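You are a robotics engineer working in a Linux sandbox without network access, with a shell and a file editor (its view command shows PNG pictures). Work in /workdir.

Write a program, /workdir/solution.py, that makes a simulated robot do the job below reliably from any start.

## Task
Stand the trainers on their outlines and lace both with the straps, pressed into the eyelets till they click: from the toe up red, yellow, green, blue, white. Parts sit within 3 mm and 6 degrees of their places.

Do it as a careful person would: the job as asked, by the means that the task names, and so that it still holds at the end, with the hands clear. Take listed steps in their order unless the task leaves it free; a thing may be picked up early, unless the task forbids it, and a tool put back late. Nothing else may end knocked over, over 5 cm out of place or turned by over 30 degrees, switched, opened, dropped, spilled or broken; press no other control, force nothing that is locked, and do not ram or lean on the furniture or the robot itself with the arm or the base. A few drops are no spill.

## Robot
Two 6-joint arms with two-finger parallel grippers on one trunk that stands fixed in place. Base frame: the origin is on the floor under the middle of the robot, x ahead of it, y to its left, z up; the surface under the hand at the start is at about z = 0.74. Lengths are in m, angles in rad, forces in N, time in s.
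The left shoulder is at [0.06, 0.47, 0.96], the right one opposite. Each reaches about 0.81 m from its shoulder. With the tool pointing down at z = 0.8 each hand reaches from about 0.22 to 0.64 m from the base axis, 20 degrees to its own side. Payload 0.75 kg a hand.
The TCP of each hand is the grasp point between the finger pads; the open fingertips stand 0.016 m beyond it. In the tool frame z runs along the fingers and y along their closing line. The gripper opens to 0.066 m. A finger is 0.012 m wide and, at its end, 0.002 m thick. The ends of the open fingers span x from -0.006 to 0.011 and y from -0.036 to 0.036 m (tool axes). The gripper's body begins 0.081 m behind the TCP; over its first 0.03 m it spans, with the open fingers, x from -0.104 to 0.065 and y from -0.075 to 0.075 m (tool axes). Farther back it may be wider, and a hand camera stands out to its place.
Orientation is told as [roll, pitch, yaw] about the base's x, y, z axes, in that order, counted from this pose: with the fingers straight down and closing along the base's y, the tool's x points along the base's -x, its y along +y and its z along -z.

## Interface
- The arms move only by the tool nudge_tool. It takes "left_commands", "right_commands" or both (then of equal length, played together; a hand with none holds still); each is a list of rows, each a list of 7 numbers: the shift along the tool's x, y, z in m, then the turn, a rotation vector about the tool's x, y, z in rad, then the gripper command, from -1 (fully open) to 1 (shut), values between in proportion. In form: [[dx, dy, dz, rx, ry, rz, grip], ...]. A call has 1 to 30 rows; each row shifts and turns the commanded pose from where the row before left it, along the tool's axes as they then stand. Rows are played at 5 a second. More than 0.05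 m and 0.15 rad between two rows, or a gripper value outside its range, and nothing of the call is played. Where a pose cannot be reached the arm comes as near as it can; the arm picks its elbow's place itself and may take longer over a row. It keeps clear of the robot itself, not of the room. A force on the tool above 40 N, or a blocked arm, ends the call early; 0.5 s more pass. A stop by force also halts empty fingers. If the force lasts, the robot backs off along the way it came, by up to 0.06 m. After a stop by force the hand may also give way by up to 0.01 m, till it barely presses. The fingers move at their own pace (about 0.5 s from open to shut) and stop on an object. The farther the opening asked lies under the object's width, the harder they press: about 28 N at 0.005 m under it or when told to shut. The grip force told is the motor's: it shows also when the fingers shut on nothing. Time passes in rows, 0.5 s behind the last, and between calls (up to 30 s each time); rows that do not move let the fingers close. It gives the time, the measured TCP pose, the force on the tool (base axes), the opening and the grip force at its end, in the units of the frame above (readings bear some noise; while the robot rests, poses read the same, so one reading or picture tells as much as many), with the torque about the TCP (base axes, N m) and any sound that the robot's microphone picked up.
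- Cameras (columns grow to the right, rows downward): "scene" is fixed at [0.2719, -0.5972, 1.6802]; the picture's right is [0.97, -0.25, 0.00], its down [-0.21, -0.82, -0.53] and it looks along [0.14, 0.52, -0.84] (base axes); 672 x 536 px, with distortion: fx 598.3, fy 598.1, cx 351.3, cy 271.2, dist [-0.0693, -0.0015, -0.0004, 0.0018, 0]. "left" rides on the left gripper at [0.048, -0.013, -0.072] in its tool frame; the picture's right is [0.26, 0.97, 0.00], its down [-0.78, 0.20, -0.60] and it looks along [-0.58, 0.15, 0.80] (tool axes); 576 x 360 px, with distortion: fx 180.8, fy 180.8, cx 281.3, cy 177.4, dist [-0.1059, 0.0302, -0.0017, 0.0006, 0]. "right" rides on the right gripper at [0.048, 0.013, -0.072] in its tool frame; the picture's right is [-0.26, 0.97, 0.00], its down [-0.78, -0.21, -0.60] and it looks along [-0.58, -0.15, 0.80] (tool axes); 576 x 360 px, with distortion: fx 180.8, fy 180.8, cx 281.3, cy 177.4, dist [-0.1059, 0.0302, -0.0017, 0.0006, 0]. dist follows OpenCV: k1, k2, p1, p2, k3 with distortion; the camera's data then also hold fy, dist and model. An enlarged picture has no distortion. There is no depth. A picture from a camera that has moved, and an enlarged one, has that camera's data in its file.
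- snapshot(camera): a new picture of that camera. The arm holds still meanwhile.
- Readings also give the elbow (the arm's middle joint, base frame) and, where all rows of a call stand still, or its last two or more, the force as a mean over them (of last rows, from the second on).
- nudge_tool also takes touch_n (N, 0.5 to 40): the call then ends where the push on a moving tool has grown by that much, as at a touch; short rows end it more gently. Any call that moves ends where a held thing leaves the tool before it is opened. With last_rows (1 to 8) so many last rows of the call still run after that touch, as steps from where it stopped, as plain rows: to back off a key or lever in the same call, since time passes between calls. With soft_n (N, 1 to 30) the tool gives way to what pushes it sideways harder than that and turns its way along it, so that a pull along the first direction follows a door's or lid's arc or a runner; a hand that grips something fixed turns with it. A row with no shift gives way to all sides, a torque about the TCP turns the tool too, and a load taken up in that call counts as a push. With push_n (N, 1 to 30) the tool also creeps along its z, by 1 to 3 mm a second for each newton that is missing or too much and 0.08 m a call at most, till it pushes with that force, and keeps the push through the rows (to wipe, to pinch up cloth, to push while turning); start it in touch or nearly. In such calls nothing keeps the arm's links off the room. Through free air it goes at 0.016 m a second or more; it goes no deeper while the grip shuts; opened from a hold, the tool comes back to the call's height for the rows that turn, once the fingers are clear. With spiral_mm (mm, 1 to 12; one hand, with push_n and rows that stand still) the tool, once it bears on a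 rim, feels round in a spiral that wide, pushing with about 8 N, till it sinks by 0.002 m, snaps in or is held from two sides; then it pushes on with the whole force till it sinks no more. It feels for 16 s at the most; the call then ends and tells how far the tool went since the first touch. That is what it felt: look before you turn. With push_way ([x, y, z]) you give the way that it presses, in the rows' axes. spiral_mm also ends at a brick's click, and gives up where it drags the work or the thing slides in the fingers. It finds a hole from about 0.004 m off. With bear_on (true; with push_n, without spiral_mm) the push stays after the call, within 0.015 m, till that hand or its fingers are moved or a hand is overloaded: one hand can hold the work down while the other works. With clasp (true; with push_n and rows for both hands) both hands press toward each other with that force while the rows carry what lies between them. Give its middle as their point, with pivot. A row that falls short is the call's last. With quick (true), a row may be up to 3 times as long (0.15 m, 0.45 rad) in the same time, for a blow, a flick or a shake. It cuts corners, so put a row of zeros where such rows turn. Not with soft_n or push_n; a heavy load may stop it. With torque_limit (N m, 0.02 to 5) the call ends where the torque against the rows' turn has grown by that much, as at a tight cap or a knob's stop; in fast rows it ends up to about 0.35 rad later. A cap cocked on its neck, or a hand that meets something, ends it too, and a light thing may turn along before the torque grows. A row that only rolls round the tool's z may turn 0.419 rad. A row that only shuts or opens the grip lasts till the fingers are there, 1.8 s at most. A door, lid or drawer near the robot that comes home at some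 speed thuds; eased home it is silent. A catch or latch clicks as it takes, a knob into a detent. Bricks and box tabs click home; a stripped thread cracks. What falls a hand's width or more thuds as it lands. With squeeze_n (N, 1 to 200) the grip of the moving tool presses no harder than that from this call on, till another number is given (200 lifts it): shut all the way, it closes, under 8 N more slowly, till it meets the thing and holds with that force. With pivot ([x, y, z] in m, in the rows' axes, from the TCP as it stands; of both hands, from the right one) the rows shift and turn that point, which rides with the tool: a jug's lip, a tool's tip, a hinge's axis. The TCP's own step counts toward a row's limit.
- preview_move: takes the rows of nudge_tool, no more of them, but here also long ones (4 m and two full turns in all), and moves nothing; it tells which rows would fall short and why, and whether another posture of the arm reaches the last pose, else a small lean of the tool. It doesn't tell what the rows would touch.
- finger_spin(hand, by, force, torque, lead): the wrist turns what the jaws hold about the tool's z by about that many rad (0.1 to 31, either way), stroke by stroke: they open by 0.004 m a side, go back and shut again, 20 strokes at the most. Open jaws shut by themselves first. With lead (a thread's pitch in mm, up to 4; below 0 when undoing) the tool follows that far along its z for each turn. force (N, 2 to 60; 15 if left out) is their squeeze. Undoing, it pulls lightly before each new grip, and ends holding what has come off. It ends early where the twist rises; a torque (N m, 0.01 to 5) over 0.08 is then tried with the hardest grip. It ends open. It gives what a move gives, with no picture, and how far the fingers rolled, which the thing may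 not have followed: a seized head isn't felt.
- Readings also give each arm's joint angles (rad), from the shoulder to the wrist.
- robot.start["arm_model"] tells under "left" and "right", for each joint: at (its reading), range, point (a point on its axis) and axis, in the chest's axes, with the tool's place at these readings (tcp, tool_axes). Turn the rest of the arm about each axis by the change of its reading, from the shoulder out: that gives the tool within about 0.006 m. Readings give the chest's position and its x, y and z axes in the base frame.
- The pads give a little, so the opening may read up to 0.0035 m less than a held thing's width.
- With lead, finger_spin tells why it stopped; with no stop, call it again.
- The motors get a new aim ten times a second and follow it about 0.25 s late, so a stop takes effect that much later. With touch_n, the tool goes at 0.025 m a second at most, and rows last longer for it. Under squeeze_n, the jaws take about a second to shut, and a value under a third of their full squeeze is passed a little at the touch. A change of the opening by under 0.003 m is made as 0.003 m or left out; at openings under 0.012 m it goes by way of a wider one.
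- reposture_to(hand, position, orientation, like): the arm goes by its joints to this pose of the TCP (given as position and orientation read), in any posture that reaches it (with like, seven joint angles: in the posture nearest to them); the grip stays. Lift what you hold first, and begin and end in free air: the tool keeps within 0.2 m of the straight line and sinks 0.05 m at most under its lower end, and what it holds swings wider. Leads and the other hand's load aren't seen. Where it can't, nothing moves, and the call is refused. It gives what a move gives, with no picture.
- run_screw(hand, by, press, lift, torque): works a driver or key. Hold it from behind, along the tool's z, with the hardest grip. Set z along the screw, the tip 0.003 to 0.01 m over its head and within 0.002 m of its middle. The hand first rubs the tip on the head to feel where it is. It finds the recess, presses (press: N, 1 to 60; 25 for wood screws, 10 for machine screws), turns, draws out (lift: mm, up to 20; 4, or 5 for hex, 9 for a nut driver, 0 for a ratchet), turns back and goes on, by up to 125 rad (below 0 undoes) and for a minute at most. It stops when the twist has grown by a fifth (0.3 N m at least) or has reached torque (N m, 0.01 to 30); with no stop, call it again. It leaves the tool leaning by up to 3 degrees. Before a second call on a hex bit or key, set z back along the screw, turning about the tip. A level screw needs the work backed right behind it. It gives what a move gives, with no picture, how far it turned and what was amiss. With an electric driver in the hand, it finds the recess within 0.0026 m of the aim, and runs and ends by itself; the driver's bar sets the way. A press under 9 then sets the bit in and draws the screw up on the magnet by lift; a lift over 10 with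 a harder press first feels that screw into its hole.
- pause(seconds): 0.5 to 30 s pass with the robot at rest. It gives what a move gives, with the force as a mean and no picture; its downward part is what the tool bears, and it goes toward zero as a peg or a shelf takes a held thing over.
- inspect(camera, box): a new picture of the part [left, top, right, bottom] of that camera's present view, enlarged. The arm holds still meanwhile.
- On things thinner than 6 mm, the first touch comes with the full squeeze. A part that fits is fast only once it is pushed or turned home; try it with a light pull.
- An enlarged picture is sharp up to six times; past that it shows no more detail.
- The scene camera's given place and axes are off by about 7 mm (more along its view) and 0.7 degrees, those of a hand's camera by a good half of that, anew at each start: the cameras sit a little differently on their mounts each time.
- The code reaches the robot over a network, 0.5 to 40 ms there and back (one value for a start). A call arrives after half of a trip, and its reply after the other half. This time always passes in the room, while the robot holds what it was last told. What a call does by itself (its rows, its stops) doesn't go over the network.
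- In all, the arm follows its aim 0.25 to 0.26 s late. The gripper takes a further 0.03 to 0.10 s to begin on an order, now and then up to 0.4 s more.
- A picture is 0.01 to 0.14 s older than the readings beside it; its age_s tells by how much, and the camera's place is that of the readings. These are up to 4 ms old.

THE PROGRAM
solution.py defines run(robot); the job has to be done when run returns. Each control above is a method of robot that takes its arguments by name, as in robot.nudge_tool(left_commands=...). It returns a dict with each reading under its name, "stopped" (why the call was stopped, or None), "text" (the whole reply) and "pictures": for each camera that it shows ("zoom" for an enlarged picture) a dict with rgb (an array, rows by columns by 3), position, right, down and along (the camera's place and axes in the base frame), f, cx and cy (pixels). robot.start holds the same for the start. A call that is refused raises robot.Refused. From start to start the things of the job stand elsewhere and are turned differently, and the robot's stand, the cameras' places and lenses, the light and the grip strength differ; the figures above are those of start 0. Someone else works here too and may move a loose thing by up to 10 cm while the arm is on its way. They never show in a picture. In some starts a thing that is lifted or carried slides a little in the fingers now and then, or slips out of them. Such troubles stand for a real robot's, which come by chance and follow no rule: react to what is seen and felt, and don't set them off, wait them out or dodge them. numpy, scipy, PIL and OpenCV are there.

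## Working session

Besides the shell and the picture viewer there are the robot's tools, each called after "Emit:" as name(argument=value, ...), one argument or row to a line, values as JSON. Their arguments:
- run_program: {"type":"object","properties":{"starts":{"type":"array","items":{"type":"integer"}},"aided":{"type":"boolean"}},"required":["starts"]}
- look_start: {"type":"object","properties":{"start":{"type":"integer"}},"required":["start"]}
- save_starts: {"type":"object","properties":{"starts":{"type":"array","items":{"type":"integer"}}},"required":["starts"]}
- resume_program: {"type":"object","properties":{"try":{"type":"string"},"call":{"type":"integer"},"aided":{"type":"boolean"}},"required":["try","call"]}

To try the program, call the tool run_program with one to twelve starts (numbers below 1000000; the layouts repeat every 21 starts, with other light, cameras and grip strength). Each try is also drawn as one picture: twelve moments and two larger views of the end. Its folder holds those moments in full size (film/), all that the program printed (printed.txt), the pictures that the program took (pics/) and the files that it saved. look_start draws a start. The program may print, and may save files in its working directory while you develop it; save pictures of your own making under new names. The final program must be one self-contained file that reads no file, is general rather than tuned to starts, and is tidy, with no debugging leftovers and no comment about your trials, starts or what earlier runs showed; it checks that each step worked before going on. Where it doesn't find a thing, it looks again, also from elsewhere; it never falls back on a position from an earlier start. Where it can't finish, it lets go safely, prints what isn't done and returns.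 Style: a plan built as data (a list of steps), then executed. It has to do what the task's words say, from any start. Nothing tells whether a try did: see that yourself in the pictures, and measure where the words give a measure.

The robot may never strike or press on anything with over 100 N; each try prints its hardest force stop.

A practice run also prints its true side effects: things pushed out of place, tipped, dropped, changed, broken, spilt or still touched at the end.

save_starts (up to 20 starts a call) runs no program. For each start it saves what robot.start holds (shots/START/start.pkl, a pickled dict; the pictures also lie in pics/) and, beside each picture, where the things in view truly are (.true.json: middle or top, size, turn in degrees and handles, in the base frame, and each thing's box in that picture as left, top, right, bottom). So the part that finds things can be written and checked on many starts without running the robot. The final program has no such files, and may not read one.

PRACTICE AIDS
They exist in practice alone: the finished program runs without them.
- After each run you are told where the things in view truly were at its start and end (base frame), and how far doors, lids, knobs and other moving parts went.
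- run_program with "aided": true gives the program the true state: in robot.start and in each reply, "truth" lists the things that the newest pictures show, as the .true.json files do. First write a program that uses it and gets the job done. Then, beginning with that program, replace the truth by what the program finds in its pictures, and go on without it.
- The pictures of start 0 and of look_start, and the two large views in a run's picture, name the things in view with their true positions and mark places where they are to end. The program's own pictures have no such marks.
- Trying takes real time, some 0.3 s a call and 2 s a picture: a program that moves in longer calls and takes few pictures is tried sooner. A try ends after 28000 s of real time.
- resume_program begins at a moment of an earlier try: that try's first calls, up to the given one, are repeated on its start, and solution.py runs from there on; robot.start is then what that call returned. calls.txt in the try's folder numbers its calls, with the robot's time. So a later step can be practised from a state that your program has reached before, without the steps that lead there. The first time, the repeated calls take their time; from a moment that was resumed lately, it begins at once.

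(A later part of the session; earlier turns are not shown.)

```bash
cd /workdir; cat src/80_strap.py
```

```text
# ------------------------------------------------------------------ straps

class Strap:
    """One strap on its way from the table into its trainer's eyelets."""

    def __init__(self, trainer, colour):
        self.trainer, self.colour, self.arm, self.cell = trainer, colour, trainer.arm, trainer.cell
        self.name = f"{colour} strap of the {trainer.name}"
        self.solid, self.row = STRAPS[colour], COLOURS.index(colour)
        self.pose = self.held = self.kerbs = self.lever_way = None
        self.across = OUTLINES_APART / 2
        self.jams, self.clicks_before, self.tried, self.laid = 0, 0, [], []
        self.disturbed = self.eyelets_seen = self.eyelets_missing = False

    @property
    def seat(self):
        """The strap's pose once it has clicked in."""
        return self.trainer.pose @ self.trainer.seats[self.colour]

    # Finding it

    def is_fair_game(self, strap):
        """Whether a place is within this arm's share of the table; only what fell can be on the board."""
        x, y, z = between(self.trainer.place, strap)[:3] * [1, self.arm.side, 1]
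        on_board = abs(x) < 0.17 and y < 0.06
        return y > -(self.across if z < 0.035 else 0.06) and x < 0.24 and (self.disturbed or not on_board)

    def is_over_trainer(self):
        return self.pose is not None and (abs(between(self.trainer.place, self.pose)[:3] - 0.13 * Z)
                                          < [0.17, 0.07, 0.095]).all()

    def is_at_seat(self, strap, within=6 * MM):
        return gap(self.seat, strap) < within and min(
            angle(self.seat, end) for end in (strap, strap @ HALF_TURN)) < 14 * DEG

    def is_in_eyelets(self, strap):
        """Whether its pins are in the eyelets, where a loose strap leans toward the toe."""
        off = between(self.seat, strap if strap[:3, 0] @ self.seat[:3, 0] > 0 else strap @ HALF_TURN)
        return np.linalg.norm(off[:3]) < 8 * MM and abs(off[3]) < 45 * DEG and np.hypot(*off[4:]) < 14 * DEG

    def trainer_under(self, strap):
        """The trainer's pose if the strap, at this pose, is fast in it."""
        return shift(strap[:3, 3] - carry(self.seat, SEAT_SLIP)) @ self.trainer.pose

    def look_at_seat(self):
        """Fit the strap in its eyelets; if it stands there, that also tells where the trainer is."""
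        picture = self.arm.look(carry(self.seat, self.solid.points), 0.018).plain
        moved = slide(picture, self.solid, self.colour, self.seat, 0.007)
        moved = picture.pose[:3, :2] @ moved / picture.pixels_per_metre(self.seat[:3, 3])
        fit = fit_threaded(picture, self.colour, [self.seat, shift(moved) @ self.seat, self.seat @ LEANING])
        if fit.support > 0.6 and self.is_at_seat(fit.pose, 9 * MM):
            self.trainer.pose = self.trainer_under(fit.pose)
        return fit

    def is_seated(self, fit=None):
        fit = fit or self.look_at_seat()
        return fit.support > 0.25 and self.is_at_seat(fit.pose)

    def scene_hints(self, afresh):
        """Where the scene camera suggests such a strap, the likeliest first."""
        scene, hints = self.cell.survey(afresh), []
        near = carry(self.trainer.place_in_scene, [-0.05, self.arm.side * 0.17, TABLE - BOARD])
        for score, guesses in spot_straps(scene, self.colour, near, 0.45, FALLEN if self.disturbed else RESTS):
            strap = inverse(self.trainer.to_scene) @ guesses[0]
            if self.is_fair_game(strap) and len(hints) < 10:
                score += fit_resting(scene, self.colour, guesses[:3]).support
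                score += 0.2 * self.cell.ground.surrounds(guesses[0][:3, 3])
                outward = self.arm.side * between(self.trainer.place, strap)[1]
                hints.append((score + 3 * min(outward, 0.04), strap[:3, 3]))
        return [place for _, place in sorted(hints, key=lambda hint: -hint[0])]

    def places_to_look(self):
        """Where it last was, where the scene camera suggests, and then all round; with the ways it may rest there."""
        on_trainer, rests = (self.seat[:3, 3], TUMBLED), ASTRAY if self.disturbed else RESTS
        if self.is_over_trainer():
            yield on_trainer
        if self.pose is None:
            yield from ((place, rests) for place in self.scene_hints(False)[:1])
        else:
            yield np.r_[self.pose[:2, 3], TABLE], rests
        yield from ((place, rests) for place in self.scene_hints(True)[:3])
        if self.disturbed:
            yield on_trainer
        for x, y in ((0.12, 0.18), (0.08, 0.35), (-0.07, 0.33), (-0.07, 0.17), (-0.24, 0.33),
                     (-0.24, 0.15), (-0.25, -0.03), (-0.1, 0), (0.1, 0)):
            yield carry(self.trainer.place, [x, self.arm.side * y, TABLE - BOARD]), rests

    def sightings(self, picture, place, radius, rests):
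        """Fits of what may be the strap near a place, the likeliest first."""
        def fit(guesses):
            if self.jams and gap(guesses[0], self.pose) < 0.03:
                guesses = guesses + [turned(self.pose, -X * roll * DEG) for roll in (0, 12, 25)]
            return fit_resting(picture, self.colour, guesses, self.disturbed)

        if self.disturbed:
            spots = spot_straps(picture, self.colour, place, radius, rests, 0)[:8]
            return sorted((fit(guesses) for _, guesses in spots), key=lambda fit: -fit.support)[:4]
        return (fit(guesses) for _, guesses in spot_straps(picture, self.colour, place, radius, rests)[:4])

    def confirm(self, strap):
        """Take a closer look at what may be the strap; True if it is."""
        picture = self.arm.look(strap[:3, 3], 0.05)
        fit = fit_resting(picture, self.colour, [strap], self.disturbed)
        if fit.support < 0.6 or fit.count < 60 or not has_ends(picture, self.colour, fit.pose):
            return False
        self.pose, self.kerbs = fit.pose, Kerbs(picture, fit.pose[:3, 3])
        self.look_round()
        return True

    def scan(self, place, radius, probes):
        """Learn from the hand's camera what stands round a place; the probes are points that are mostly bare."""
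        to_scene = self.trainer.to_scene
        picture = self.arm.look(place, radius)
        picture.pose = to_scene @ picture.pose
        self.cell.ground.carve(picture, carry(to_scene, probes))

    def look_round(self):
        """See what stands round a strap on the table or a rack, where the scene camera cannot."""
        place, points = self.pose[:3, 3], carry(self.trainer.to_scene @ self.pose, self.solid.points)
        if place[2] < RACK + 0.02 and self.cell.ground.height(points).max() > 0.06:
            self.scan(place, 0.14, place + (0.6 if self.is_on_table() else 1.6) * SURROUNDINGS)

    def hover_over(self, place):
        away = place - self.arm.shoulder
        return self.arm.view(place, 10 * DEG, np.arctan2(away[1], away[0]), 0.2, lead=10 * DEG)

    def seek_near(self, place, rests):
        """Look down on a place; True if the strap is there or thereabouts."""
        if not self.hover_over(place):
            return False
        for radius in (0.05, 0.14):
            for fit in self.sightings(self.arm.look(place, radius), place, radius + 0.04, rests):
                if fit.support > 0.4 and self.is_fair_game(fit.pose) and self.confirm(fit.pose):
                    return True
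        return False

    def find(self):
        """Find the strap, on this arm's half of the table if it is there."""
        if self.is_over_trainer() and self.trainer.view():
            fit = self.look_at_seat()
            if self.is_seated(fit):
                self.pose = self.seat
                return
            if fit.support > 0.5 and self.is_in_eyelets(fit.pose):
                self.pose = fit.pose
                return
        for across in (self.across, 0.18):
            self.across = across
            if any(self.seek_near(*spot) for spot in self.places_to_look()):
                return
        raise Failed(f"the {self.name} was not found")

    def track(self):
        """Measure the resting strap again from close by; False if it is no longer there."""
        picture = self.arm.look(carry(self.pose, self.solid.points), 0.012)
        block = carry(self.pose, BLOCK)
        moved = picture.project(block) + slide(picture, self.solid, self.colour, self.pose, 0.009)
        guess = shift(picture.on_level([moved], block[2])[0] - block) @ self.pose
        if self.is_in_eyelets(self.pose):
            fit = fit_threaded(picture, self.colour, [guess])
        else:
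            fit = fit_resting(picture, self.colour, [guess], self.disturbed)
        if fit.support < 0.5:
            return False
        self.pose = fit.pose
        return True

    # Taking it

    def trouble(self, tip):
        """How badly the hand would sit at a pose: near the arm's limits, or deep in what may stand there."""
        if tip[2, 2] > -np.cos(57 * DEG):
            return np.inf
        strain = self.arm.strain(tip) + self.arm.strain(tip @ shift(-Z * 0.045))
        if strain == np.inf:
            return strain
        points = carry(self.trainer.to_scene @ tip, REACHING)
        room = points[:, 2] - TABLE - self.cell.ground.height(points)
        return 0.15 * strain + 10 * np.maximum(0.008 - room, 0).sum()

    def lacing_strain(self, held):
        return sum(self.arm.strain(shift(Z * height) @ self.seat @ held) for height in (0, 0.03))

    def lacing_grasps(self):
        """The grasps that can set this strap into its eyelets, each with its cost."""
        costs = {grasp: grasp.cost + 0.3 * self.lacing_strain(grasp.held) for grasp in GRASPS[self.colour]
                 if grasp.laces}
        return {grasp: cost for grasp, cost in costs.items() if cost < np.inf}

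    def cheapest_free(self, options):
        """Of options (cost, tips, ...), the cheapest at whose tips the arm keeps clear of the robot itself."""
        def is_free(tip):
            if len(blocked) > 40 or any(gap(tip, other) < 0.02 and angle(tip, other) < 0.25 for other in blocked):
                return False
            if self.arm.is_free(tip @ shift(-Z * 0.045), shift(-Z * 0.003) @ tip):
                return True
            blocked.append(tip)
            return False

        blocked = []
        for option in sorted((option for option in options if option[0] < np.inf), key=lambda option: option[0]):
            if all(map(is_free, option[1])):
                return option
        raise Failed(f"the {self.name} is out of reach")

    def rolls(self, strap, held):
        """Poses of the tip that roll a jammed strap a little farther over, as far as the hand can go."""
        most = min(16 * DEG, 55 * DEG + np.arcsin(strap[2, 1]))
        tips = (turned(strap, -X * roll) @ held for roll in np.linspace(0, most, 9)[1:])
        return list(takewhile(lambda tip: self.trouble(tip) < np.inf, tips))

    def lever_cost(self, strap, grasp):
        """How ill a fork or poke suits: it should roll the strap over the rack, always the same way, within reach."""
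        if grasp in POKES:
            return -4.45 if strap[2, 1] < -0.2 else np.inf
        cost = -0.1 * len(self.rolls(strap, grasp.tip))
        if self.lever_way is not None:
            return cost - 2 - 2 * (self.lever_way @ strap[:3, 1] > 0)
        ahead = carry(strap, lattice([-0.03, 0.008, 0], [0.03, 0.03, 0], 0.004))
        return (cost - 2 - 3 * (self.kerbs.inside(ahead) > 0).mean()
                + min(self.trouble(turned(strap, -X * 40 * DEG) @ grasp.tip), 1))

    def choose_grasp(self):
        """The best grasp; the strap's pose is turned end for end if that suits it."""
        def option(strap, grasp, cost):
            tip = strap @ grasp.tip
            cost += self.trouble(tip)
            if cost < np.inf:
                if self.kerbs and strap[2, 3] < TABLE + 0.011:
                    intrusion = self.kerbs.intrusion(carry(tip, FINGER_ENDS[grasp.width]))
                    cost += np.interp(intrusion / MM, [-2.5, 1.5, 14], [0, 0.8, 25])
                cost += (0.5 + 0.2 * cost) * sum(gap(tip, other) < 0.01 and angle(tip, other) < 25 * DEG
                                                 for other in self.tried)
                if grasp in FORKS + POKES:
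                    cost += self.lever_cost(strap, grasp) - 0.5 * (self.jams - 1)
            return cost, [tip], strap, grasp

        costs = self.lacing_grasps()
        if not self.is_at_seat(self.pose):
            narrowest = 0.012 if self.is_in_eyelets(self.pose) else 0
            toll = 2.5 * self.is_over_trainer()
            costs |= {grasp: grasp.cost + toll * (grasp.width < 5 * MM) for grasp in GRASPS[self.colour]
                      if not grasp.laces and grasp.width > narrowest}
        if self.jams and self.is_on_rack() and self.pose[2, 2] > 0.72:
            costs |= {grasp: grasp.cost for grasp in FORKS + POKES}
        ends = [self.seat] if self.is_at_seat(self.pose) else [self.pose, self.pose @ HALF_TURN]
        _, _, self.pose, grasp = self.cheapest_free(option(strap, *entry) for strap in ends for entry in costs.items())
        return grasp

    def close_in(self, grasp, opening):
        """Bring the fingers to the strap, looking as they go; False if that did not work."""
        arm = self.arm
        arm.set_opening(opening)
        for back, go in ((0.045, arm.travel), (0.024, arm.move), (0.013, arm.move), (0.009, arm.move)):
            if attempt(go, self.pose @ grasp.tip @ shift(-Z * back)) or not self.track():
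                return False
            miss = np.hypot(*between(self.pose @ grasp.tip, arm.tip)[:2])
            if back < 0.02 and miss < 1.6 * MM:
                break
        if miss > 4 * MM:
            return False
        target = shift(-Z * MM) @ self.pose @ grasp.tip @ shift(Z * 0.5 * MM)
        arm.follow(arm.line(target, 0.004), rest=1, learn=False)
        return True

    def pinch(self, grasp):
        """Shut the fingers on the strap; False if that did not work."""
        arm = self.arm
        if not self.close_in(grasp, grasp.width + PLAY):
            return False
        arm.work_fingers(0)
        self.held = grasp.held
        return arm.holds() and grasp.width - 3 * MM < arm.opening < max(grasp.width + 1.5 * MM, 8.5 * MM)

    def check_hold(self, doubt=spread([0.5, 1, 1], [4, 1.5, 1.5]), also=()):
        """See how the strap sits in the fingers; the picture, or None if it has gone."""
        arm = self.arm
        self.pose = arm.tip @ inverse(self.held)
        if not arm.holds():
            return None
        picture = arm.look(np.vstack([carry(self.pose, self.solid.points), *also]), 0.008).plain
        fit = fit_held(picture, self.colour, self.pose, doubt)
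        if fit.support > 0.4:
            self.pose = fit.pose
            self.held = inverse(self.pose) @ arm.tip
        picture.hide(self.solid, self.pose)
        return picture

    def is_on_table(self):
        return self.pose[2, 3] < RACK - 0.006

    def is_on_rack(self):
        return -0.006 < self.pose[2, 3] - RACK < 0.012

    def lift(self):
        """Pull gently upward for as long as the strap comes along; False if it is jammed or has gone."""
        arm = self.arm
        if self.is_over_trainer():
            arm.ease(0.01 * unit(self.pose[:3, 2] * [1, 1, 0] + 0.5 * Z), 0.004)
        for _ in range(5):
            rise = arm.ease(Z * min(0.03 + 0.003 * self.jams, 0.045), 0.008)
            if rise < 0.004 or not arm.holds():
                break
            if rise > 0.02:
                return self.check_hold(spread([1, 2, 2], [8, 3, 3])) is not None
        self.jams += self.is_on_rack()
        return False

    def lever(self):
        """Roll the hand, with the block between the fingers, and push it sideways."""
        arm, self.lever_way = self.arm, self.pose[:3, 1]
        tips = self.rolls(self.pose, inverse(self.pose) @ arm.tip) or [arm.tip]
        arm.follow([arm.joints_for(tip) for tip in tips], rest=1, learn=False)
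        arm.shove(unit(self.pose[:3, :3] @ [0, 1, -0.15]))

    def poke(self, grasp):
        """Push a strap that already leans farther over, with the shut fingers."""
        arm = self.arm
        if self.close_in(grasp, 0):
            arm.shove(unit(self.pose[:3, 1] + arm.tip[:3, 2]))
            arm.ease(-0.02 * arm.tip[:3, 2], 0.008)

    def drag(self, grasp):
        """Draw a strap that is hard to get at over the table, toward open ground."""
        def clutter(way):
            passed = [carry(self.trainer.to_scene @ shift(way * part) @ self.pose, self.solid.points)
                      for part in (0.3, 0.6, 1)]
            return (self.cell.ground.height(np.vstack(passed)).mean()
                    + 0.002 * self.trouble(shift(way) @ self.pose @ grasp.tip))

        start = self.arm.tip
        self.arm.ease(min(0.035 * circle(16), key=clutter), 0.006)
        self.pose = shift((self.arm.tip - start)[:3, 3] * [1, 1, 0]) @ self.pose

    def take(self):
        """Pinch the strap and, unless it stands in its eyelets, lift it; False if that did not work."""
        grasp = self.choose_grasp()
        tip, jams = self.pose @ grasp.tip, self.jams
        if grasp in POKES:
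            self.poke(grasp)
        pinched = grasp not in POKES and self.pinch(grasp)
        if len(self.tried) > 2 and self.is_on_table() and self.arm.grip == 1:
            self.drag(grasp)
        if pinched:
            self.disturbed = True
            if grasp in FORKS and self.jams > 1:
                self.lever()
            if self.is_at_seat(self.pose) or self.lift():
                return True
        if self.jams == jams:
            self.tried.append(tip)
        return False

    def ways_to_lay(self, place, yaw):
        """Poses in which the held strap can be left, each with a toll: on its side, or about to keel over."""
        turns = [(toll, flat(*place, yaw) @ pose(rot(X * roll * DEG)) @ end)
                 for roll, toll in ((90, 0), (55, 0.3), (125, 0.3), (30, 0.4)) for end in (np.eye(4), HALF_TURN)]
        anyhow = frame(-Z, heading(yaw), place) @ inverse(self.held)
        for toll, strap in turns + [(2.0, anyhow)]:
            lowest = min(carry(strap, self.solid.points)[:, 2].min(), (strap @ self.held)[2, 3])
            yield toll, shift(Z * (TABLE - lowest)) @ strap

    def bare_places(self):
        """Places near the board where the table has been seen bare, each with a toll."""
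        for x, y in lattice([-0.28, 0.03], [-0.02, 0.24], 0.036):
            place = carry(self.trainer.place, [x, self.arm.side * y, 0]) * [1, 1, 0]
            around = carry(self.trainer.to_scene, place + np.vstack([circle(12) * r for r in (0.015, 0.03, 0.045)]))
            clutter = 30 * self.cell.ground.height(around).mean()
            used = sum(np.linalg.norm(place - other) < 0.05 for other in self.laid)
            if clutter < 0.5:
                yield place, clutter + 0.1 * np.hypot(x + 0.1, y - 0.13) + 0.2 * used

    def places_aside(self):
        """Ways to leave the held strap on bare table, where it can be taken for lacing even if it rolls a little."""
        grasps = self.lacing_grasps()
        for (place, place_toll), yaw in product(self.bare_places(), np.arange(0, 360, 20) * DEG):
            lying = flat(*place, yaw) @ LYING
            cost, again = min(((cost + self.trouble(end @ grasp.tip), end @ grasp.tip)
                               for grasp, cost in grasps.items() for end in (lying, lying @ HALF_TURN)),
                              key=lambda entry: entry[0])
            for toll, strap in self.ways_to_lay(place, yaw) if cost < np.inf else ():
                tips = [shift(-0.015 * unit(place)) @ again, strap @ self.held]
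                yield cost + place_toll + toll + self.trouble(tips[1]), tips, strap

    def put_aside(self):
        """Leave the held strap where it can be taken for lacing; whether its pose is still known."""
        arm = self.arm
        middle = carry(self.trainer.place, [-0.16, arm.side * 0.12, TABLE - BOARD])
        if len(list(self.bare_places())) < 25 and self.hover_over(middle):
            self.scan(middle, 0.17, middle + 1.6 * SURROUNDINGS)
        _, _, strap = self.cheapest_free(self.places_aside())
        arm.travel(shift(Z * 0.02) @ strap @ self.held)
        self.laid.append(strap[:3, 3] * [1, 1, 0])
        self.jams, self.tried, self.kerbs, self.lever_way = 0, [], None, None
        if self.check_hold() is None:
            return False
        arm.follow(arm.line(shift(-Z * MM) @ strap @ self.held, 0.005), rest=1, learn=False)
        self.pose = arm.tip @ inverse(self.held)
        self.pose[2, 3] = strap[2, 3]
        arm.release()
        return abs(strap[2, 1]) > 0.98 and abs(strap[2, 0]) < 0.03

    # Lacing it

    def is_fit_to_lace(self):
        """Whether the strap is held squarely, by its block's ends, with the eyelets to come in view."""
        slant = np.arctan2(-self.held[1, 2], -self.held[2, 2])
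        return (38 * DEG < slant < 69 * DEG and abs(self.held[0, 1]) > np.cos(10 * DEG) and self.held[1, 3] < 2 * MM
                and self.arm.opening > 0.012 and self.lacing_strain(self.held) < np.inf)

    def measure(self):
        """See the held strap and the eyelets together; its shift and turn from its seat, or None."""
        trainer = self.trainer
        picture = self.check_hold(also=carry(trainer.pose, trainer.eyelets.pairs[self.row:self.row + 3]))
        if picture is None:
            return None
        for guess in [trainer.pose] + [self.trainer_under(self.pose)] * (self.clicks > 0):
            fit = trainer.fit(picture, guess, spread(4, 0.7))
            self.eyelets_seen = fit.support > 0.55 and fit.count > 20 and between(trainer.place, fit.pose)[2] < 8 * MM
            if self.eyelets_seen:
                trainer.pose, self.eyelets_missing = fit.pose, False
                break
        return between(self.seat, self.pose)

    def lead_to(self, before, above, go=None, **options):
        """Move the held strap to a place before and above its seat, in millimetres, and measure."""
        (go or self.arm.move)(self.seat @ shift(MM * np.array([0, before, above])) @ self.held, **options)
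        return self.measure()

    def line_up(self):
        """Bring the pins to just over the eyelets; False if the strap has gone or sits badly."""
        for before, above in ((4, 17), (0, 12), (0, 11), (0, 10.5), (0, 10)):
            off = self.lead_to(before, above, stride=0.004)
            if off is None or not self.is_fit_to_lace():
                return False
            if self.eyelets_seen and np.hypot(*off[:2]) < 1.3 * MM and abs(off[5]) < 1.5 * DEG:
                break
        return not self.eyelets_missing

    @property
    def clicks(self):
        """1 once this strap has clicked in, -1 if another one has popped out instead."""
        return self.arm.clicks - self.clicks_before

    def press(self, force):
        """Push the threaded strap straight down, firmly and in one go."""
        arm = self.arm
        arm.play([arm.aim + arm.leads_for(-Z * force, arm.joints)] * 2)
        arm.rest()

    def withstands_pull(self, aside):
        """Try the strap with a light pull, up and aside, and ease off again if it stays in."""
        start, clicks = self.arm.tip, self.clicks
        self.arm.ease(Z * 0.008 + aside, 0.004)
        off = self.measure()
        if off is not None and self.eyelets_seen:
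            fast = off[2] < (3 if self.clicks > 0 else 0.7) * MM
        else:
            fast = self.clicks > 0
        if fast:
            self.arm.ease(-Z * (max((self.arm.tip - start)[2, 3], 0) + MM), 0.004)
            if self.measure() is not None and not self.eyelets_seen and self.clicks >= clicks:
                self.trainer.pose = self.trainer_under(self.pose)
        return fast and self.clicks >= clicks

    def secure(self):
        """Try the pressed strap and let go; False, with the strap drawn out, if it is not fast.

        The last strap also serves to draw the trainer into the middle of its outline.
        """
        trainer, aside = self.trainer, np.zeros(3)
        for _ in range(4):
            if not self.withstands_pull(aside):
                self.arm.ease(Z * 0.008, 0.004)
                return False
            if len(trainer.laced) < len(COLOURS) - 1 or np.linalg.norm(trainer.way_home()) < 1.3 * MM:
                break
            aside = 0.5 * aside + trainer.way_home()
        self.arm.release()
        return True

    def thread(self):
        """Lower the pins into the eyelets and press the strap home; False if that did not work.

        A strap that already stands in them counts as fast unless it is seen or heard to come out.
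        """
        self.clicks_before = self.arm.clicks
        if self.is_at_seat(self.pose):
            self.press(24)
            self.clicks_before = self.arm.clicks - 1
            if self.secure():
                return True
        self.eyelets_missing, self.clicks_before = True, self.arm.clicks
        if self.lead_to(12, 26, self.arm.travel) is None:
            return False
        for force in (20, 22, 24, 24, 28):
            if not self.line_up() or self.clicks < 0:
                return False
            if self.eyelets_seen:
                self.clicks_before = self.arm.clicks
            off = self.lead_to(0, -1.5, stride=0.003, learn=False)
            if off is None:
                return False
            threaded = np.hypot(*off[:2]) < 2.6 * MM and off[2] < 4 * MM and abs(off[3]) < 8 * DEG
            self.press(force if threaded else 0)
            if self.secure():
                return True
        return False

    def lace(self):
        """Take the strap, set it into its eyelets and press it home; it is laid aside if another one pops out."""
        known = False
        for _ in range(14):
            if not known:
                self.find()
            taken = self.take()
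            if taken and self.is_fit_to_lace() and self.thread():
                self.trainer.laced.append(self.colour)
                return
            known = False
            if taken and self.arm.holds():
                known = self.put_aside()
                if self.eyelets_missing:
                    self.eyelets_missing = known = False
                    self.trainer.stand()
            if self.arm.grip == 1:
                self.arm.release()
            if self.cell.has_popped():
                return
        raise Failed(f"the {self.name} is not laced")
```

```bash
cd /workdir; cat src/90_main.py src/75_grasps.py src/60_spotting.py
```

```text
# ----------------------------------------------------------------- the job

class Cell:
    """The robot and what it knows of the table; its public methods are the steps of the plan."""

    def __init__(self, robot):
        self.robot = robot
        self.arms = {name: Arm(robot, name) for name in SIDES}
        self.trainers = {"left": Trainer(self, self.arms["right"]),
                         "right": Trainer(self, self.arms["left"])}
        self.straps = {(side, colour): Strap(self.trainers[side], colour) for side in SIDES for colour in COLOURS}
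        self.scene = self.board = self.ground = None

    def park(self, but=None):
        """Draw the arms back from the table."""
        for _ in range(5):
            moves = [(arm, arm.way_to(arm.parked)) for arm in self.arms.values()
                     if arm is not but and gap(arm.tip, arm.parked) > 0.05]
            if not moves:
                return
            together(*moves)
        raise Failed("an arm could not be drawn back")

    def survey(self, afresh=True):
        """Look the table over with the scene camera."""
        if afresh or self.scene is None:
            self.park()
            scene = survey(self.robot)
            if self.board is None:
                self.board = spot_board(scene)
            if self.board is None:
                raise Failed("the board was not seen")
            self.scene, self.ground = scene, Ground(scene, self.board)
        return self.scene

    def calibrate(self):
        """Learn where the hands' cameras sit."""
        for y in (0.3, 0.15, 0.36, 0.22):
            unknown = [arm for arm in self.arms.values() if not arm.calibrated]
            for arm in unknown:
                arm.set_opening(FULL_OPENING)
            if unknown:
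                together(*[(arm, arm.way_to(frame(-Z, Y, [0.25, arm.side * y, 0.95]))) for arm in unknown])
            for arm in unknown:
                arm.calibrated = find_fingers(arm)
        if not all(arm.calibrated for arm in self.arms.values()):
            raise Failed("the fingertips were not seen")

    def trainer(self, side):
        """A trainer, with the other arm out of the way."""
        self.park(but=self.trainers[side].arm)
        return self.trainers[side]

    def measure(self, side):
        self.trainer(side).measure()

    def stand(self, side):
        self.trainer(side).stand()

    @property
    def pops(self):
        return sum(arm.pops for arm in self.arms.values())

    def has_popped(self):
        """Whether, by the sounds heard, fewer straps are fast than have been laced."""
        return sum(trainer.arm.clicks - len(trainer.laced) for trainer in self.trainers.values()) < 0

    def missing(self, side):
        """The colours that were laced into a trainer but are not seen there."""
        trainer = self.trainer(side)
        if trainer.laced and not trainer.view():
            raise Failed(f"the {trainer.name} cannot be viewed")
        return [colour for colour in COLOURS if colour in trainer.laced and not self.straps[side, colour].is_seated()]

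    def mend(self, side):
        """Lace again what is seen to have come out of a trainer; after a pop that leaves no sign, press each strap."""
        trainer, missing, pops = self.trainers[side], self.missing(side), self.pops
        for colour in missing + [colour for colour in trainer.laced[::-1] if colour not in missing]:
            if self.pops == pops and (colour in missing or self.has_popped()):
                trainer.laced.remove(colour)
                self.straps[side, colour].lace()

    def recover(self, side):
        """Mend the trainers, this one first, till that is done without a further pop."""
        for _ in range(8):
            pops = self.pops
            for suspect in sorted(SIDES, key=lambda other: other != side):
                if self.pops == pops and self.has_popped():
                    self.mend(suspect)
            if self.pops == pops:
                for trainer in self.trainers.values():
                    trainer.arm.clicks = len(trainer.laced)
                return
        raise Failed("straps keep popping out")

    def lace(self, side, colour):
        """Lace a trainer up to this colour, from the toe; what pops out meanwhile comes first."""
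        for _ in range(8):
            self.recover(side)
            due = [each for each in COLOURS[:COLOURS.index(colour) + 1] if each not in self.trainer(side).laced]
            if not due:
                return
            self.straps[side, due[0]].lace()
        raise Failed("straps keep popping out")

    def inspect(self, side):
        """See that a trainer is on its outline with all its straps in."""
        trainer = self.trainers[side]
        self.lace(side, COLOURS[-1])
        if self.missing(side):
            self.mend(side)
            raise Failed(f"not all straps are seen in the eyelets of the {trainer.name}")
        if not trainer.is_home():
            raise Failed(f"the {trainer.name} has left its outline")


SIDES = ("left", "right")
PLAN = [
    ("calibrate",),
    ("survey",),
    *[(action, side) for side in SIDES for action in ("measure", "stand")],
    ("survey",),
    *[("lace", side, colour) for colour in COLOURS for side in SIDES],
    *[("inspect", side) for side in SIDES],
]
ATTEMPTS = 3


def carry_out(cell, action, *arguments):
    """Do one step of the plan, letting go after each failure; None if it has worked, else what went wrong."""
    for _ in range(ATTEMPTS):
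        problem = attempt(getattr(cell, action), *arguments)
        if problem is None:
            break
        for arm in cell.arms.values():
            attempt(arm.let_go)
    return problem


def run(robot):
    cell, given_up = Cell(robot), set()
    for task in PLAN:
        concerned = set(task[1:2] or SIDES)
        problem = "an earlier step failed" if concerned <= given_up else carry_out(cell, *task)
        if problem:
            given_up |= concerned
            print("Not done:", " ".join(task), "-", problem)
    problem = carry_out(cell, "park")
    if problem:
        print("Not done: park -", problem)
    elif not given_up:
        print("Both trainers stand on their outlines and are laced.")
# ------------------------------------------------------------------ grasps

class Grasp:
    """Where the tip goes in a strap's axes, and where it sits once the fingers have shut.

    A grasp that laces can carry the strap straight into the eyelets; with any
    other the strap is first laid where such a grasp is possible.
    """

    def __init__(self, held, width, laces=False, cost=0.0, askew=(0, 0)):
        self.held, self.width, self.laces, self.cost = held, width, laces, cost
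        yaw, roll = askew
        self.tip = pose(rot(Y * yaw) @ held[:3, :3] @ rot(X * roll), held[:3, 3])


def slanted(slant, flip):
    """A tip that closes along a strap, slanted from over it toward its side, and its pad's points in millimetres."""
    low = 4.95 * abs(np.cos(slant)) - 4.07
    tip = frame([0, -np.sin(slant), -np.cos(slant)], flip * X, [0, low * MM, 0])
    back, across = np.mgrid[0:12:25j, 0:1:41j].reshape(2, -1)
    pad = np.c_[(9.9 + 0.538 * back) * across - 4.95 - 0.339 * back, 0 * back, -back]
    return tip, carry(tip, pad * MM).T / MM


def by_the_ends(slant, flip):
    """Pinch the block's ends just above the band."""
    tip, (_, y, z) = slanted(slant, flip)
    band = 6.6 + 1.7 * np.sqrt(np.maximum(1 - (y / 3.23) ** 2, 0))
    return shift(Z * MM * ((band - z)[abs(y) < 3.23].max() + 0.2)) @ tip


def by_the_pin(x, slant, flip):
    """Pinch a pin of a lying strap just under its head."""
    tip, (_, y, z) = slanted(slant, flip)
    return shift([x, 0, -MM * (z[abs(y) < 3.9].max() + 0.3)]) @ tip


def across_the_block(down, closing, lean):
    """Pinch two long faces of the block, leaning along the strap."""
    depth = 4.07 - 4.95 * abs(np.sin(lean)) if down[1] else 1.5
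    return frame(down * np.cos(lean) + X * np.sin(lean), closing,
                 BLOCK + MM * (down * depth + X * 2.5 * np.sin(lean)))


def by_the_band(end, flip, lean):
    """Pinch the band of a lying strap between the block and a head."""
    slope = rot(Y * end * 12 * DEG)
    return frame(slope @ [np.sin(lean), -np.cos(lean), 0], flip * slope[:, 2],
                 MM * np.array([15 * end, 4.95 * abs(np.sin(lean)) - 4.07, 5.5]))


def all_grasps(colour):
    length, width, height = 2 * BLOCK_HALF
    grasps = [Grasp(by_the_ends(slant * DEG, flip), length, True, cost) for slant, flip, cost in (
        (54, 1, 0), (50, 1, 0.01), (60, 1, 0.02), (46, 1, 0.03), (66, 1, 0.1), (54, -1, 0.15), (46, -1, 0.2))]
    for flip in (1, -1):
        plain = [(by_the_ends(slant * DEG, flip), length, 0.0008 * abs(slant - 75))
                 for slant in (0, 25, 44, 54, 66, 78, 90, 102)]
        for lean in (0, -15, 15, -28, 28, -38, 38, -46, 46):
            plain += [(across_the_block(-Y, flip * Z, lean * DEG), height, 0.0008 * abs(lean)),
                      (across_the_block(-Z, flip * Y, lean * DEG), width, 0.0008 * abs(lean)),
                      (across_the_block(Z, flip * Y, lean * DEG), width, 0.0008 * abs(lean))]
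        plain += [(by_the_band(end, flip, lean * DEG), 3.4 * MM, 0.15 + 0.002 * abs(lean))
                  for end in (1, -1) for lean in (0, -12, 12)]
        plain += [(by_the_pin(end * PIN_SPAN[colour] / 2, slant * DEG, flip), 2.9 * MM, 0.15 + 0.001 * abs(slant - 95))
                  for end in (1, -1) for slant in (60, 70, 90, 105, 120, 135)]
        grasps += [Grasp(held, size, False, 0.3 + cost + (abs(yaw) + (1.5 if size > 3 * MM else 4) * abs(roll)) / 100,
                         (yaw * DEG, roll * DEG))
                   for held, size, cost in plain for yaw in (0, -15, 15) for roll in (0, -10, 10)]
    return grasps


GRASPS = {colour: all_grasps(colour) for colour in COLOURS}
FORKS = [Grasp(turned(np.eye(4), Y * lean * DEG) @ frame(-Z, flip * Y, Z * 2.2 * MM), 2 * BLOCK_HALF[1],
               cost=0.04 * abs(lean)) for lean in (0, -15, 15, -25, 25) for flip in (1, -1)]
POKES = [Grasp(frame(downward(slant * DEG, 90 * DEG), flip * Z, [0, -BLOCK_HALF[1], 12 * MM]), 0)
         for slant in (69, 58, 80) for flip in (1, -1)]
HALF_TURN = pose(rot(Z * np.pi))
PLAY = 0.01


def finger_corners(opening, backs):
    """The corners of both fingers at these distances behind their ends."""
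    return np.vstack([lump[4:] for back in backs for lump in finger_solid(opening, back).lumps])


REACHING = np.vstack([HAND, finger_corners(0.026, (0.035, 0.05, 0.065, 0.08))])
FINGER_ENDS = {width: finger_corners(width + PLAY, (0, 0.005, 0.01, 0.016, 0.024, 0.035))
               for width in {grasp.width for grasp in GRASPS[COLOURS[0]]}}


# --------------------------------------------------------- the table's top

def at_rest(height, rolls, pitches, yaws):
    """Poses of a strap whose block is at a height, for all these angles in degrees."""
    return [flat(0, 0, height, yaw * DEG) @ pose(rot(Y * pitch * DEG) @ rot(X * roll * DEG)) @ shift(-BLOCK)
            for roll in rolls for pitch in pitches for yaw in yaws]


LYING = pose(rot(X * 90 * DEG), Z * (TABLE + BLOCK_HALF[1]))
RESTS = np.array(at_rest(LYING[2, 3], [90], [0], range(0, 360, 8))
                 + at_rest(RACK + BLOCK[2], [0], [0], np.arange(0, 180, 7.5)))
FALLEN = np.array([*RESTS, *at_rest(BOARD + BLOCK_HALF[1], [90], [0], range(0, 360, 8)),
                   *at_rest(TABLE + BLOCK_HALF[2], [180], [0], range(0, 180, 8)),
                   *at_rest(TABLE + 0.012, [90], [-18, 18], range(0, 360, 12)),
                   *at_rest(RACK + 0.02, [0], [25], range(0, 360, 12)),
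                   *at_rest(RACK + 0.027, [0], [45, 65], range(0, 360, 12))])
PROPPED = at_rest(TABLE + 0.03, range(0, 360, 45), (35, 50, 65), range(0, 360, 15))
ASTRAY = np.array([*PROPPED, *FALLEN])
TUMBLED = np.array(PROPPED + [rest for height in (0.04, 0.065, 0.09, 0.11, 0.13) for rest in at_rest(
    TABLE + height, (0, 45, 90, 135, 180), (-25, 0, 25), range(0, 360, 15))])
SURROUNDINGS = np.vstack([circle(24) * radius for radius in (0.025, 0.045)])


def square(size):
    return np.ones((int(size) | 1,) * 2, np.uint8)


def is_lying(strap):
    return abs(strap[..., 2, 1]) > 0.7


def colour_at(picture, uv):
    levels = {colour: sample(picture.layer(colour), uv[None])[0, 0] for colour in COLOURS}
    levels["white"] = 0.2
    return max(levels, key=levels.get)


def ridges(picture, colour, width):
    """The picture's things of a colour that are narrower than so many pixels."""
    return cv2.morphologyEx(picture.layer(colour), cv2.MORPH_TOPHAT, square(width)) * (picture.hidden == 0)


def specks(picture, colour, scale):
    """The pixels at which something of this colour and about a block's size stands out."""
    relief = ridges(picture, colour, 0.022 * scale) / 0.2
    if colour == "white":
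        layer = picture.layer(colour)
        usual = cv2.medianBlur(np.uint8(255 * np.clip(layer, 0, 1)), min(int(0.03 * scale) | 1, 199))
        relief = np.clip(layer - np.float32(usual) / 255, 0, 0.2 * relief) / 0.07
    heat = blur(cv2.morphologyEx(np.minimum(relief, 2), cv2.MORPH_OPEN, square(3.5 * MM * scale)), 3 * MM * scale)
    return np.argwhere((heat == cv2.dilate(heat, square(0.014 * scale))) & (heat > 0.5))[:, ::-1]


def spot_straps(picture, colour, near, radius, rests, apart=0.03):
    """For each thin thing of this colour near a point: a score and the likeliest poses at rest."""
    white = colour == "white"
    scale = picture.f / max(picture.local(near)[2], 0.05)
    peaks = specks(picture, colour, scale)
    peaks = peaks[np.linalg.norm((picture.on_level(peaks, near[2]) - near)[:, :2], axis=1) < radius]
    relief = blur(ridges(picture, colour, (0.007 if white else 0.022) * scale), 0.4 * MM * scale)
    full = 0.02 + (0.27 * picture.layer(colour) if white else 0.55 * relief)
    middles = np.array([lump.mean(0) for lump in STRAPS[colour].lumps])
    middles = np.array([carry(rest, middles) for rest in rests]) + Z * white * 2 * MM
    blocks = middles[:, 0]
    nudges = lattice([-4 * MM] * 2, [4 * MM] * 2, 1.2 * MM) * scale
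    weights = np.ones(middles.shape[:2])
    weights[np.ix_(rests[:, 2, 2] > 0.9, [2, 7])] = 0
    weights[:, 0] = not white
    found = []
    for peak in peaks:
        if colour_at(picture, peak) != colour:
            continue
        places = picture.on_level(np.tile(peak, (len(rests), 1)), blocks[:, 2])
        inside = picture.project(middles + (places - blocks)[:, None])
        along = unit(inside[:, [1]] - inside[:, [6]]) * 8 * MM * scale
        across = along[..., ::-1] * [1, -1]
        band = inside[:, [4, 9]]
        beside = np.hstack([band + across, band - across, inside[:, [1]] + along, inside[:, [6]] - along])
        on, off = (sample(relief, uv.reshape(1, -1, 2) + nudges[:, None]).reshape(len(nudges), *uv.shape[:2])
                   for uv in (inside, beside))
        on, off = (np.minimum(levels / full[peak[1], peak[0]], 1) for levels in (on, off))
        scores = (on * weights).sum(2) / weights.sum(1) - 0.7 * off.mean(2) - 0.3 * off.max(2)
        ranking = np.argsort(-scores.max(0))
        best_of_its_kind = np.unique(ranking // 72, return_index=True)[1]
        best = ranking[np.union1d(best_of_its_kind, np.arange(4 + len(rests) // 200))]
        places = picture.on_level(peak + nudges[scores.argmax(0)[best]], blocks[best, 2])
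        found.append((scores.max(), [shift(p - blocks[k]) @ rests[k] for p, k in zip(places, best)]))
    found.sort(key=lambda entry: -entry[0])
    return [(score, poses) for k, (score, poses) in enumerate(found)
            if score > 0.3 and all(gap(poses[0], other[0]) > apart for _, other in found[:k])]


def fit_resting(picture, colour, guesses, disturbed=False):
    """The best fit from these guesses; unless it was disturbed, a strap lies flat or stands upright."""
    fits = []
    for guess in guesses:
        level = abs(guess[2, 1:3]).max() > np.cos(7 * DEG)
        view = picture.plain if guess[2, 3] > RACK + 0.04 else picture
        if level:
            doubt = spread([5, 10, 5], [1.5, 8, 1.5]) if is_lying(guess) else spread([5, 5, 6], [2, 4, 8])
            fits.append((0.04, Fit(view, STRAPS[colour], colour, guess, doubt, 2.5 * MM)))
        if disturbed or not level:
            fits.append((0, Fit(view, STRAPS[colour], colour, guess, spread(8, [15, 8, 8]), 2.5 * MM)))
    return max(fits, key=lambda entry: entry[0] + entry[1].support)[1]


def fit_threaded(picture, colour, guesses):
    """The best fit from these guesses of a strap whose pins are hidden in the eyelets."""
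    return max((Fit(picture.plain, SEATED[colour], colour, guess, spread(5, 4), 2 * MM) for guess in guesses),
               key=lambda fit: fit.support)


def fit_held(picture, colour, guess, doubt):
    """Fit a strap that the fingers hold; if that is unclear, start from nearby too."""
    best = Fit(picture, STRAPS[colour], colour, guess, doubt, 2 * MM)
    starts = [(shift(picture.pose[:3, 1] * sign * off * MM) @ guess, doubt, 1.2 * MM)
              for off in (1.5, 3, 4.5, 6) for sign in (1, -1)]
    starts += [(turned(guess, Y * pitch * DEG), 4 * doubt, 7 * MM) for pitch in (0, 20, -20, 40, -40)]
    for start in starts:
        if best.support < 0.7:
            best = max(best, Fit(picture, STRAPS[colour], colour, *start), key=lambda fit: fit.support)
    return best


def has_ends(picture, colour, strap):
    """Whether what looks like a strap ends at its heads, as a streak of light does not."""
    heads, beyond = (
        sample(picture.layer(colour), picture.project(carry(strap, np.array(
            [X * end * (PIN_SPAN[colour] / 2 + more) + lattice([-MM, -MM, MM], [MM, MM, 3 * MM], MM)
             for end in (-1, 1)])))).mean(1) for more in (0, 8 * MM))
    return abs(heads - beyond).max() > 0.08


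class Kerbs:
    """The edges of the racks and the board near a point, from a picture taken over it."""

    def __init__(self, picture, point):
        self.low = point[:2] - 0.05
        top, foot = (Map(picture, self.low, self.low + 0.1, height, MM).layer("wood") for height in (RACK, TABLE))
        wood = cv2.morphologyEx(np.uint8(np.minimum(top, foot) > 0.5), cv2.MORPH_OPEN, square(5))
        inside, outside = (np.minimum(cv2.distanceTransform(mask, cv2.DIST_L2, 3), 50) for mask in (wood, 1 - wood))
        self.depths = (inside - outside) * MM

    def inside(self, points):
        """How far within the wood's edge these points are, seen from above."""
        return sample(self.depths, ((points[:, :2] - self.low) / MM)[None])[0]

    def intrusion(self, points):
        return np.minimum(self.inside(points), RACK - points[:, 2]).max()


class Ground:
    """How high things may stand, judged by where the cameras see bare table or wood."""

    LOW, HIGH, SPACING = np.array([0.0, -0.7]), np.array([1.0, 0.8]), 5 * MM

    def __init__(self, picture, board):
        x, y = np.meshgrid(*(np.arange(a, b, self.SPACING) for a, b in zip(self.LOW, self.HIGH)))
        self.cells, self.picture = np.dstack([x, y, np.full_like(x, TABLE)]), picture
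        x, y, _ = np.moveaxis(carry(inverse(board), self.cells), 2, 0)
        trainers = np.minimum(np.interp(x, *SIDE_VIEW), np.interp(abs(abs(y) - OUTLINES_APART / 2), *END_VIEW))
        self.heights = np.float32(np.where((abs(x) < 0.17) & (abs(y) < 0.135), trainers, 0.15))
        around = lattice([-0.3, -0.3, TABLE - BOARD], [0.15, 0.3, TABLE - BOARD], 0.01)
        self.bare = self.carve(picture, carry(board, around[(around[:, 0] < -0.19) | (abs(around[:, 1]) > 0.16)]))

    def carve(self, picture, probes):
        """Lower the heights by a picture in which these points are mostly bare; returns what is bare in it."""
        r, g, b = cv2.split(np.log(blur(picture.rgb.astype(np.float32), 2) + 10))
        tones = np.dstack([g, r - b, g - (r + b) / 2])
        smooth = picture.hidden == 0
        for layer in (r, g, b):
            smooth &= np.hypot(*np.gradient(layer)) < 0.009
        count, patch = cv2.connectedComponents(
            cv2.morphologyEx(smooth.astype(np.uint8), cv2.MORPH_OPEN, square(5)), connectivity=4)
        area = np.bincount(patch.ravel())
        tone = np.array([np.bincount(patch.ravel(), layer.ravel()) / area for layer in cv2.split(tones)]).T
        uv = picture.project(probes)
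        column, row = uv[picture.shows(uv)].astype(int).T
        votes = np.bincount(patch[row, column], 1 - picture.layer("wood")[row, column], count)
        table_tone = tone[1 + votes[1:].argmax()]
        alike = (area > 1500) & (abs(tone - table_tone - [-0.3, 0, 0]) < [0.42, 0.04, 0.02]).all(1)
        alike[0] = False
        wood = cv2.inRange(tones, table_tone + [-0.7, 0.22, 0.005], table_tone + [0.5, 0.82, 0.115]) // 255
        wood = cv2.morphologyEx(wood, cv2.MORPH_OPEN, square(9))
        table = cv2.dilate(alike[patch].astype(np.uint8), square(7))
        bare = cv2.morphologyEx(table | wood, cv2.MORPH_CLOSE, square(31))
        heights = np.full_like(self.heights, 0.15)
        for height in np.arange(0.142, 0.01, -0.01):
            heights[picture.sees(bare, self.cells + Z * height)] = height
        heights = cv2.morphologyEx(heights, cv2.MORPH_OPEN, square(3))
        heights[picture.sees(wood, self.cells + Z * (RACK - TABLE))] = RACK - TABLE + 0.016
        heights[picture.sees(table, self.cells)] = 0
        self.heights = np.minimum(self.heights, blur(cv2.dilate(heights, square(3)), 0.8))
        return bare

    def height(self, points):
        return sample(self.heights, ((points[:, :2] - self.LOW) / self.SPACING)[None])[0]

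    def surrounds(self, point):
        """The share of bare ground in a ring round a point."""
        return self.picture.sees(self.bare, (point + SURROUNDINGS)[None]).mean()
```

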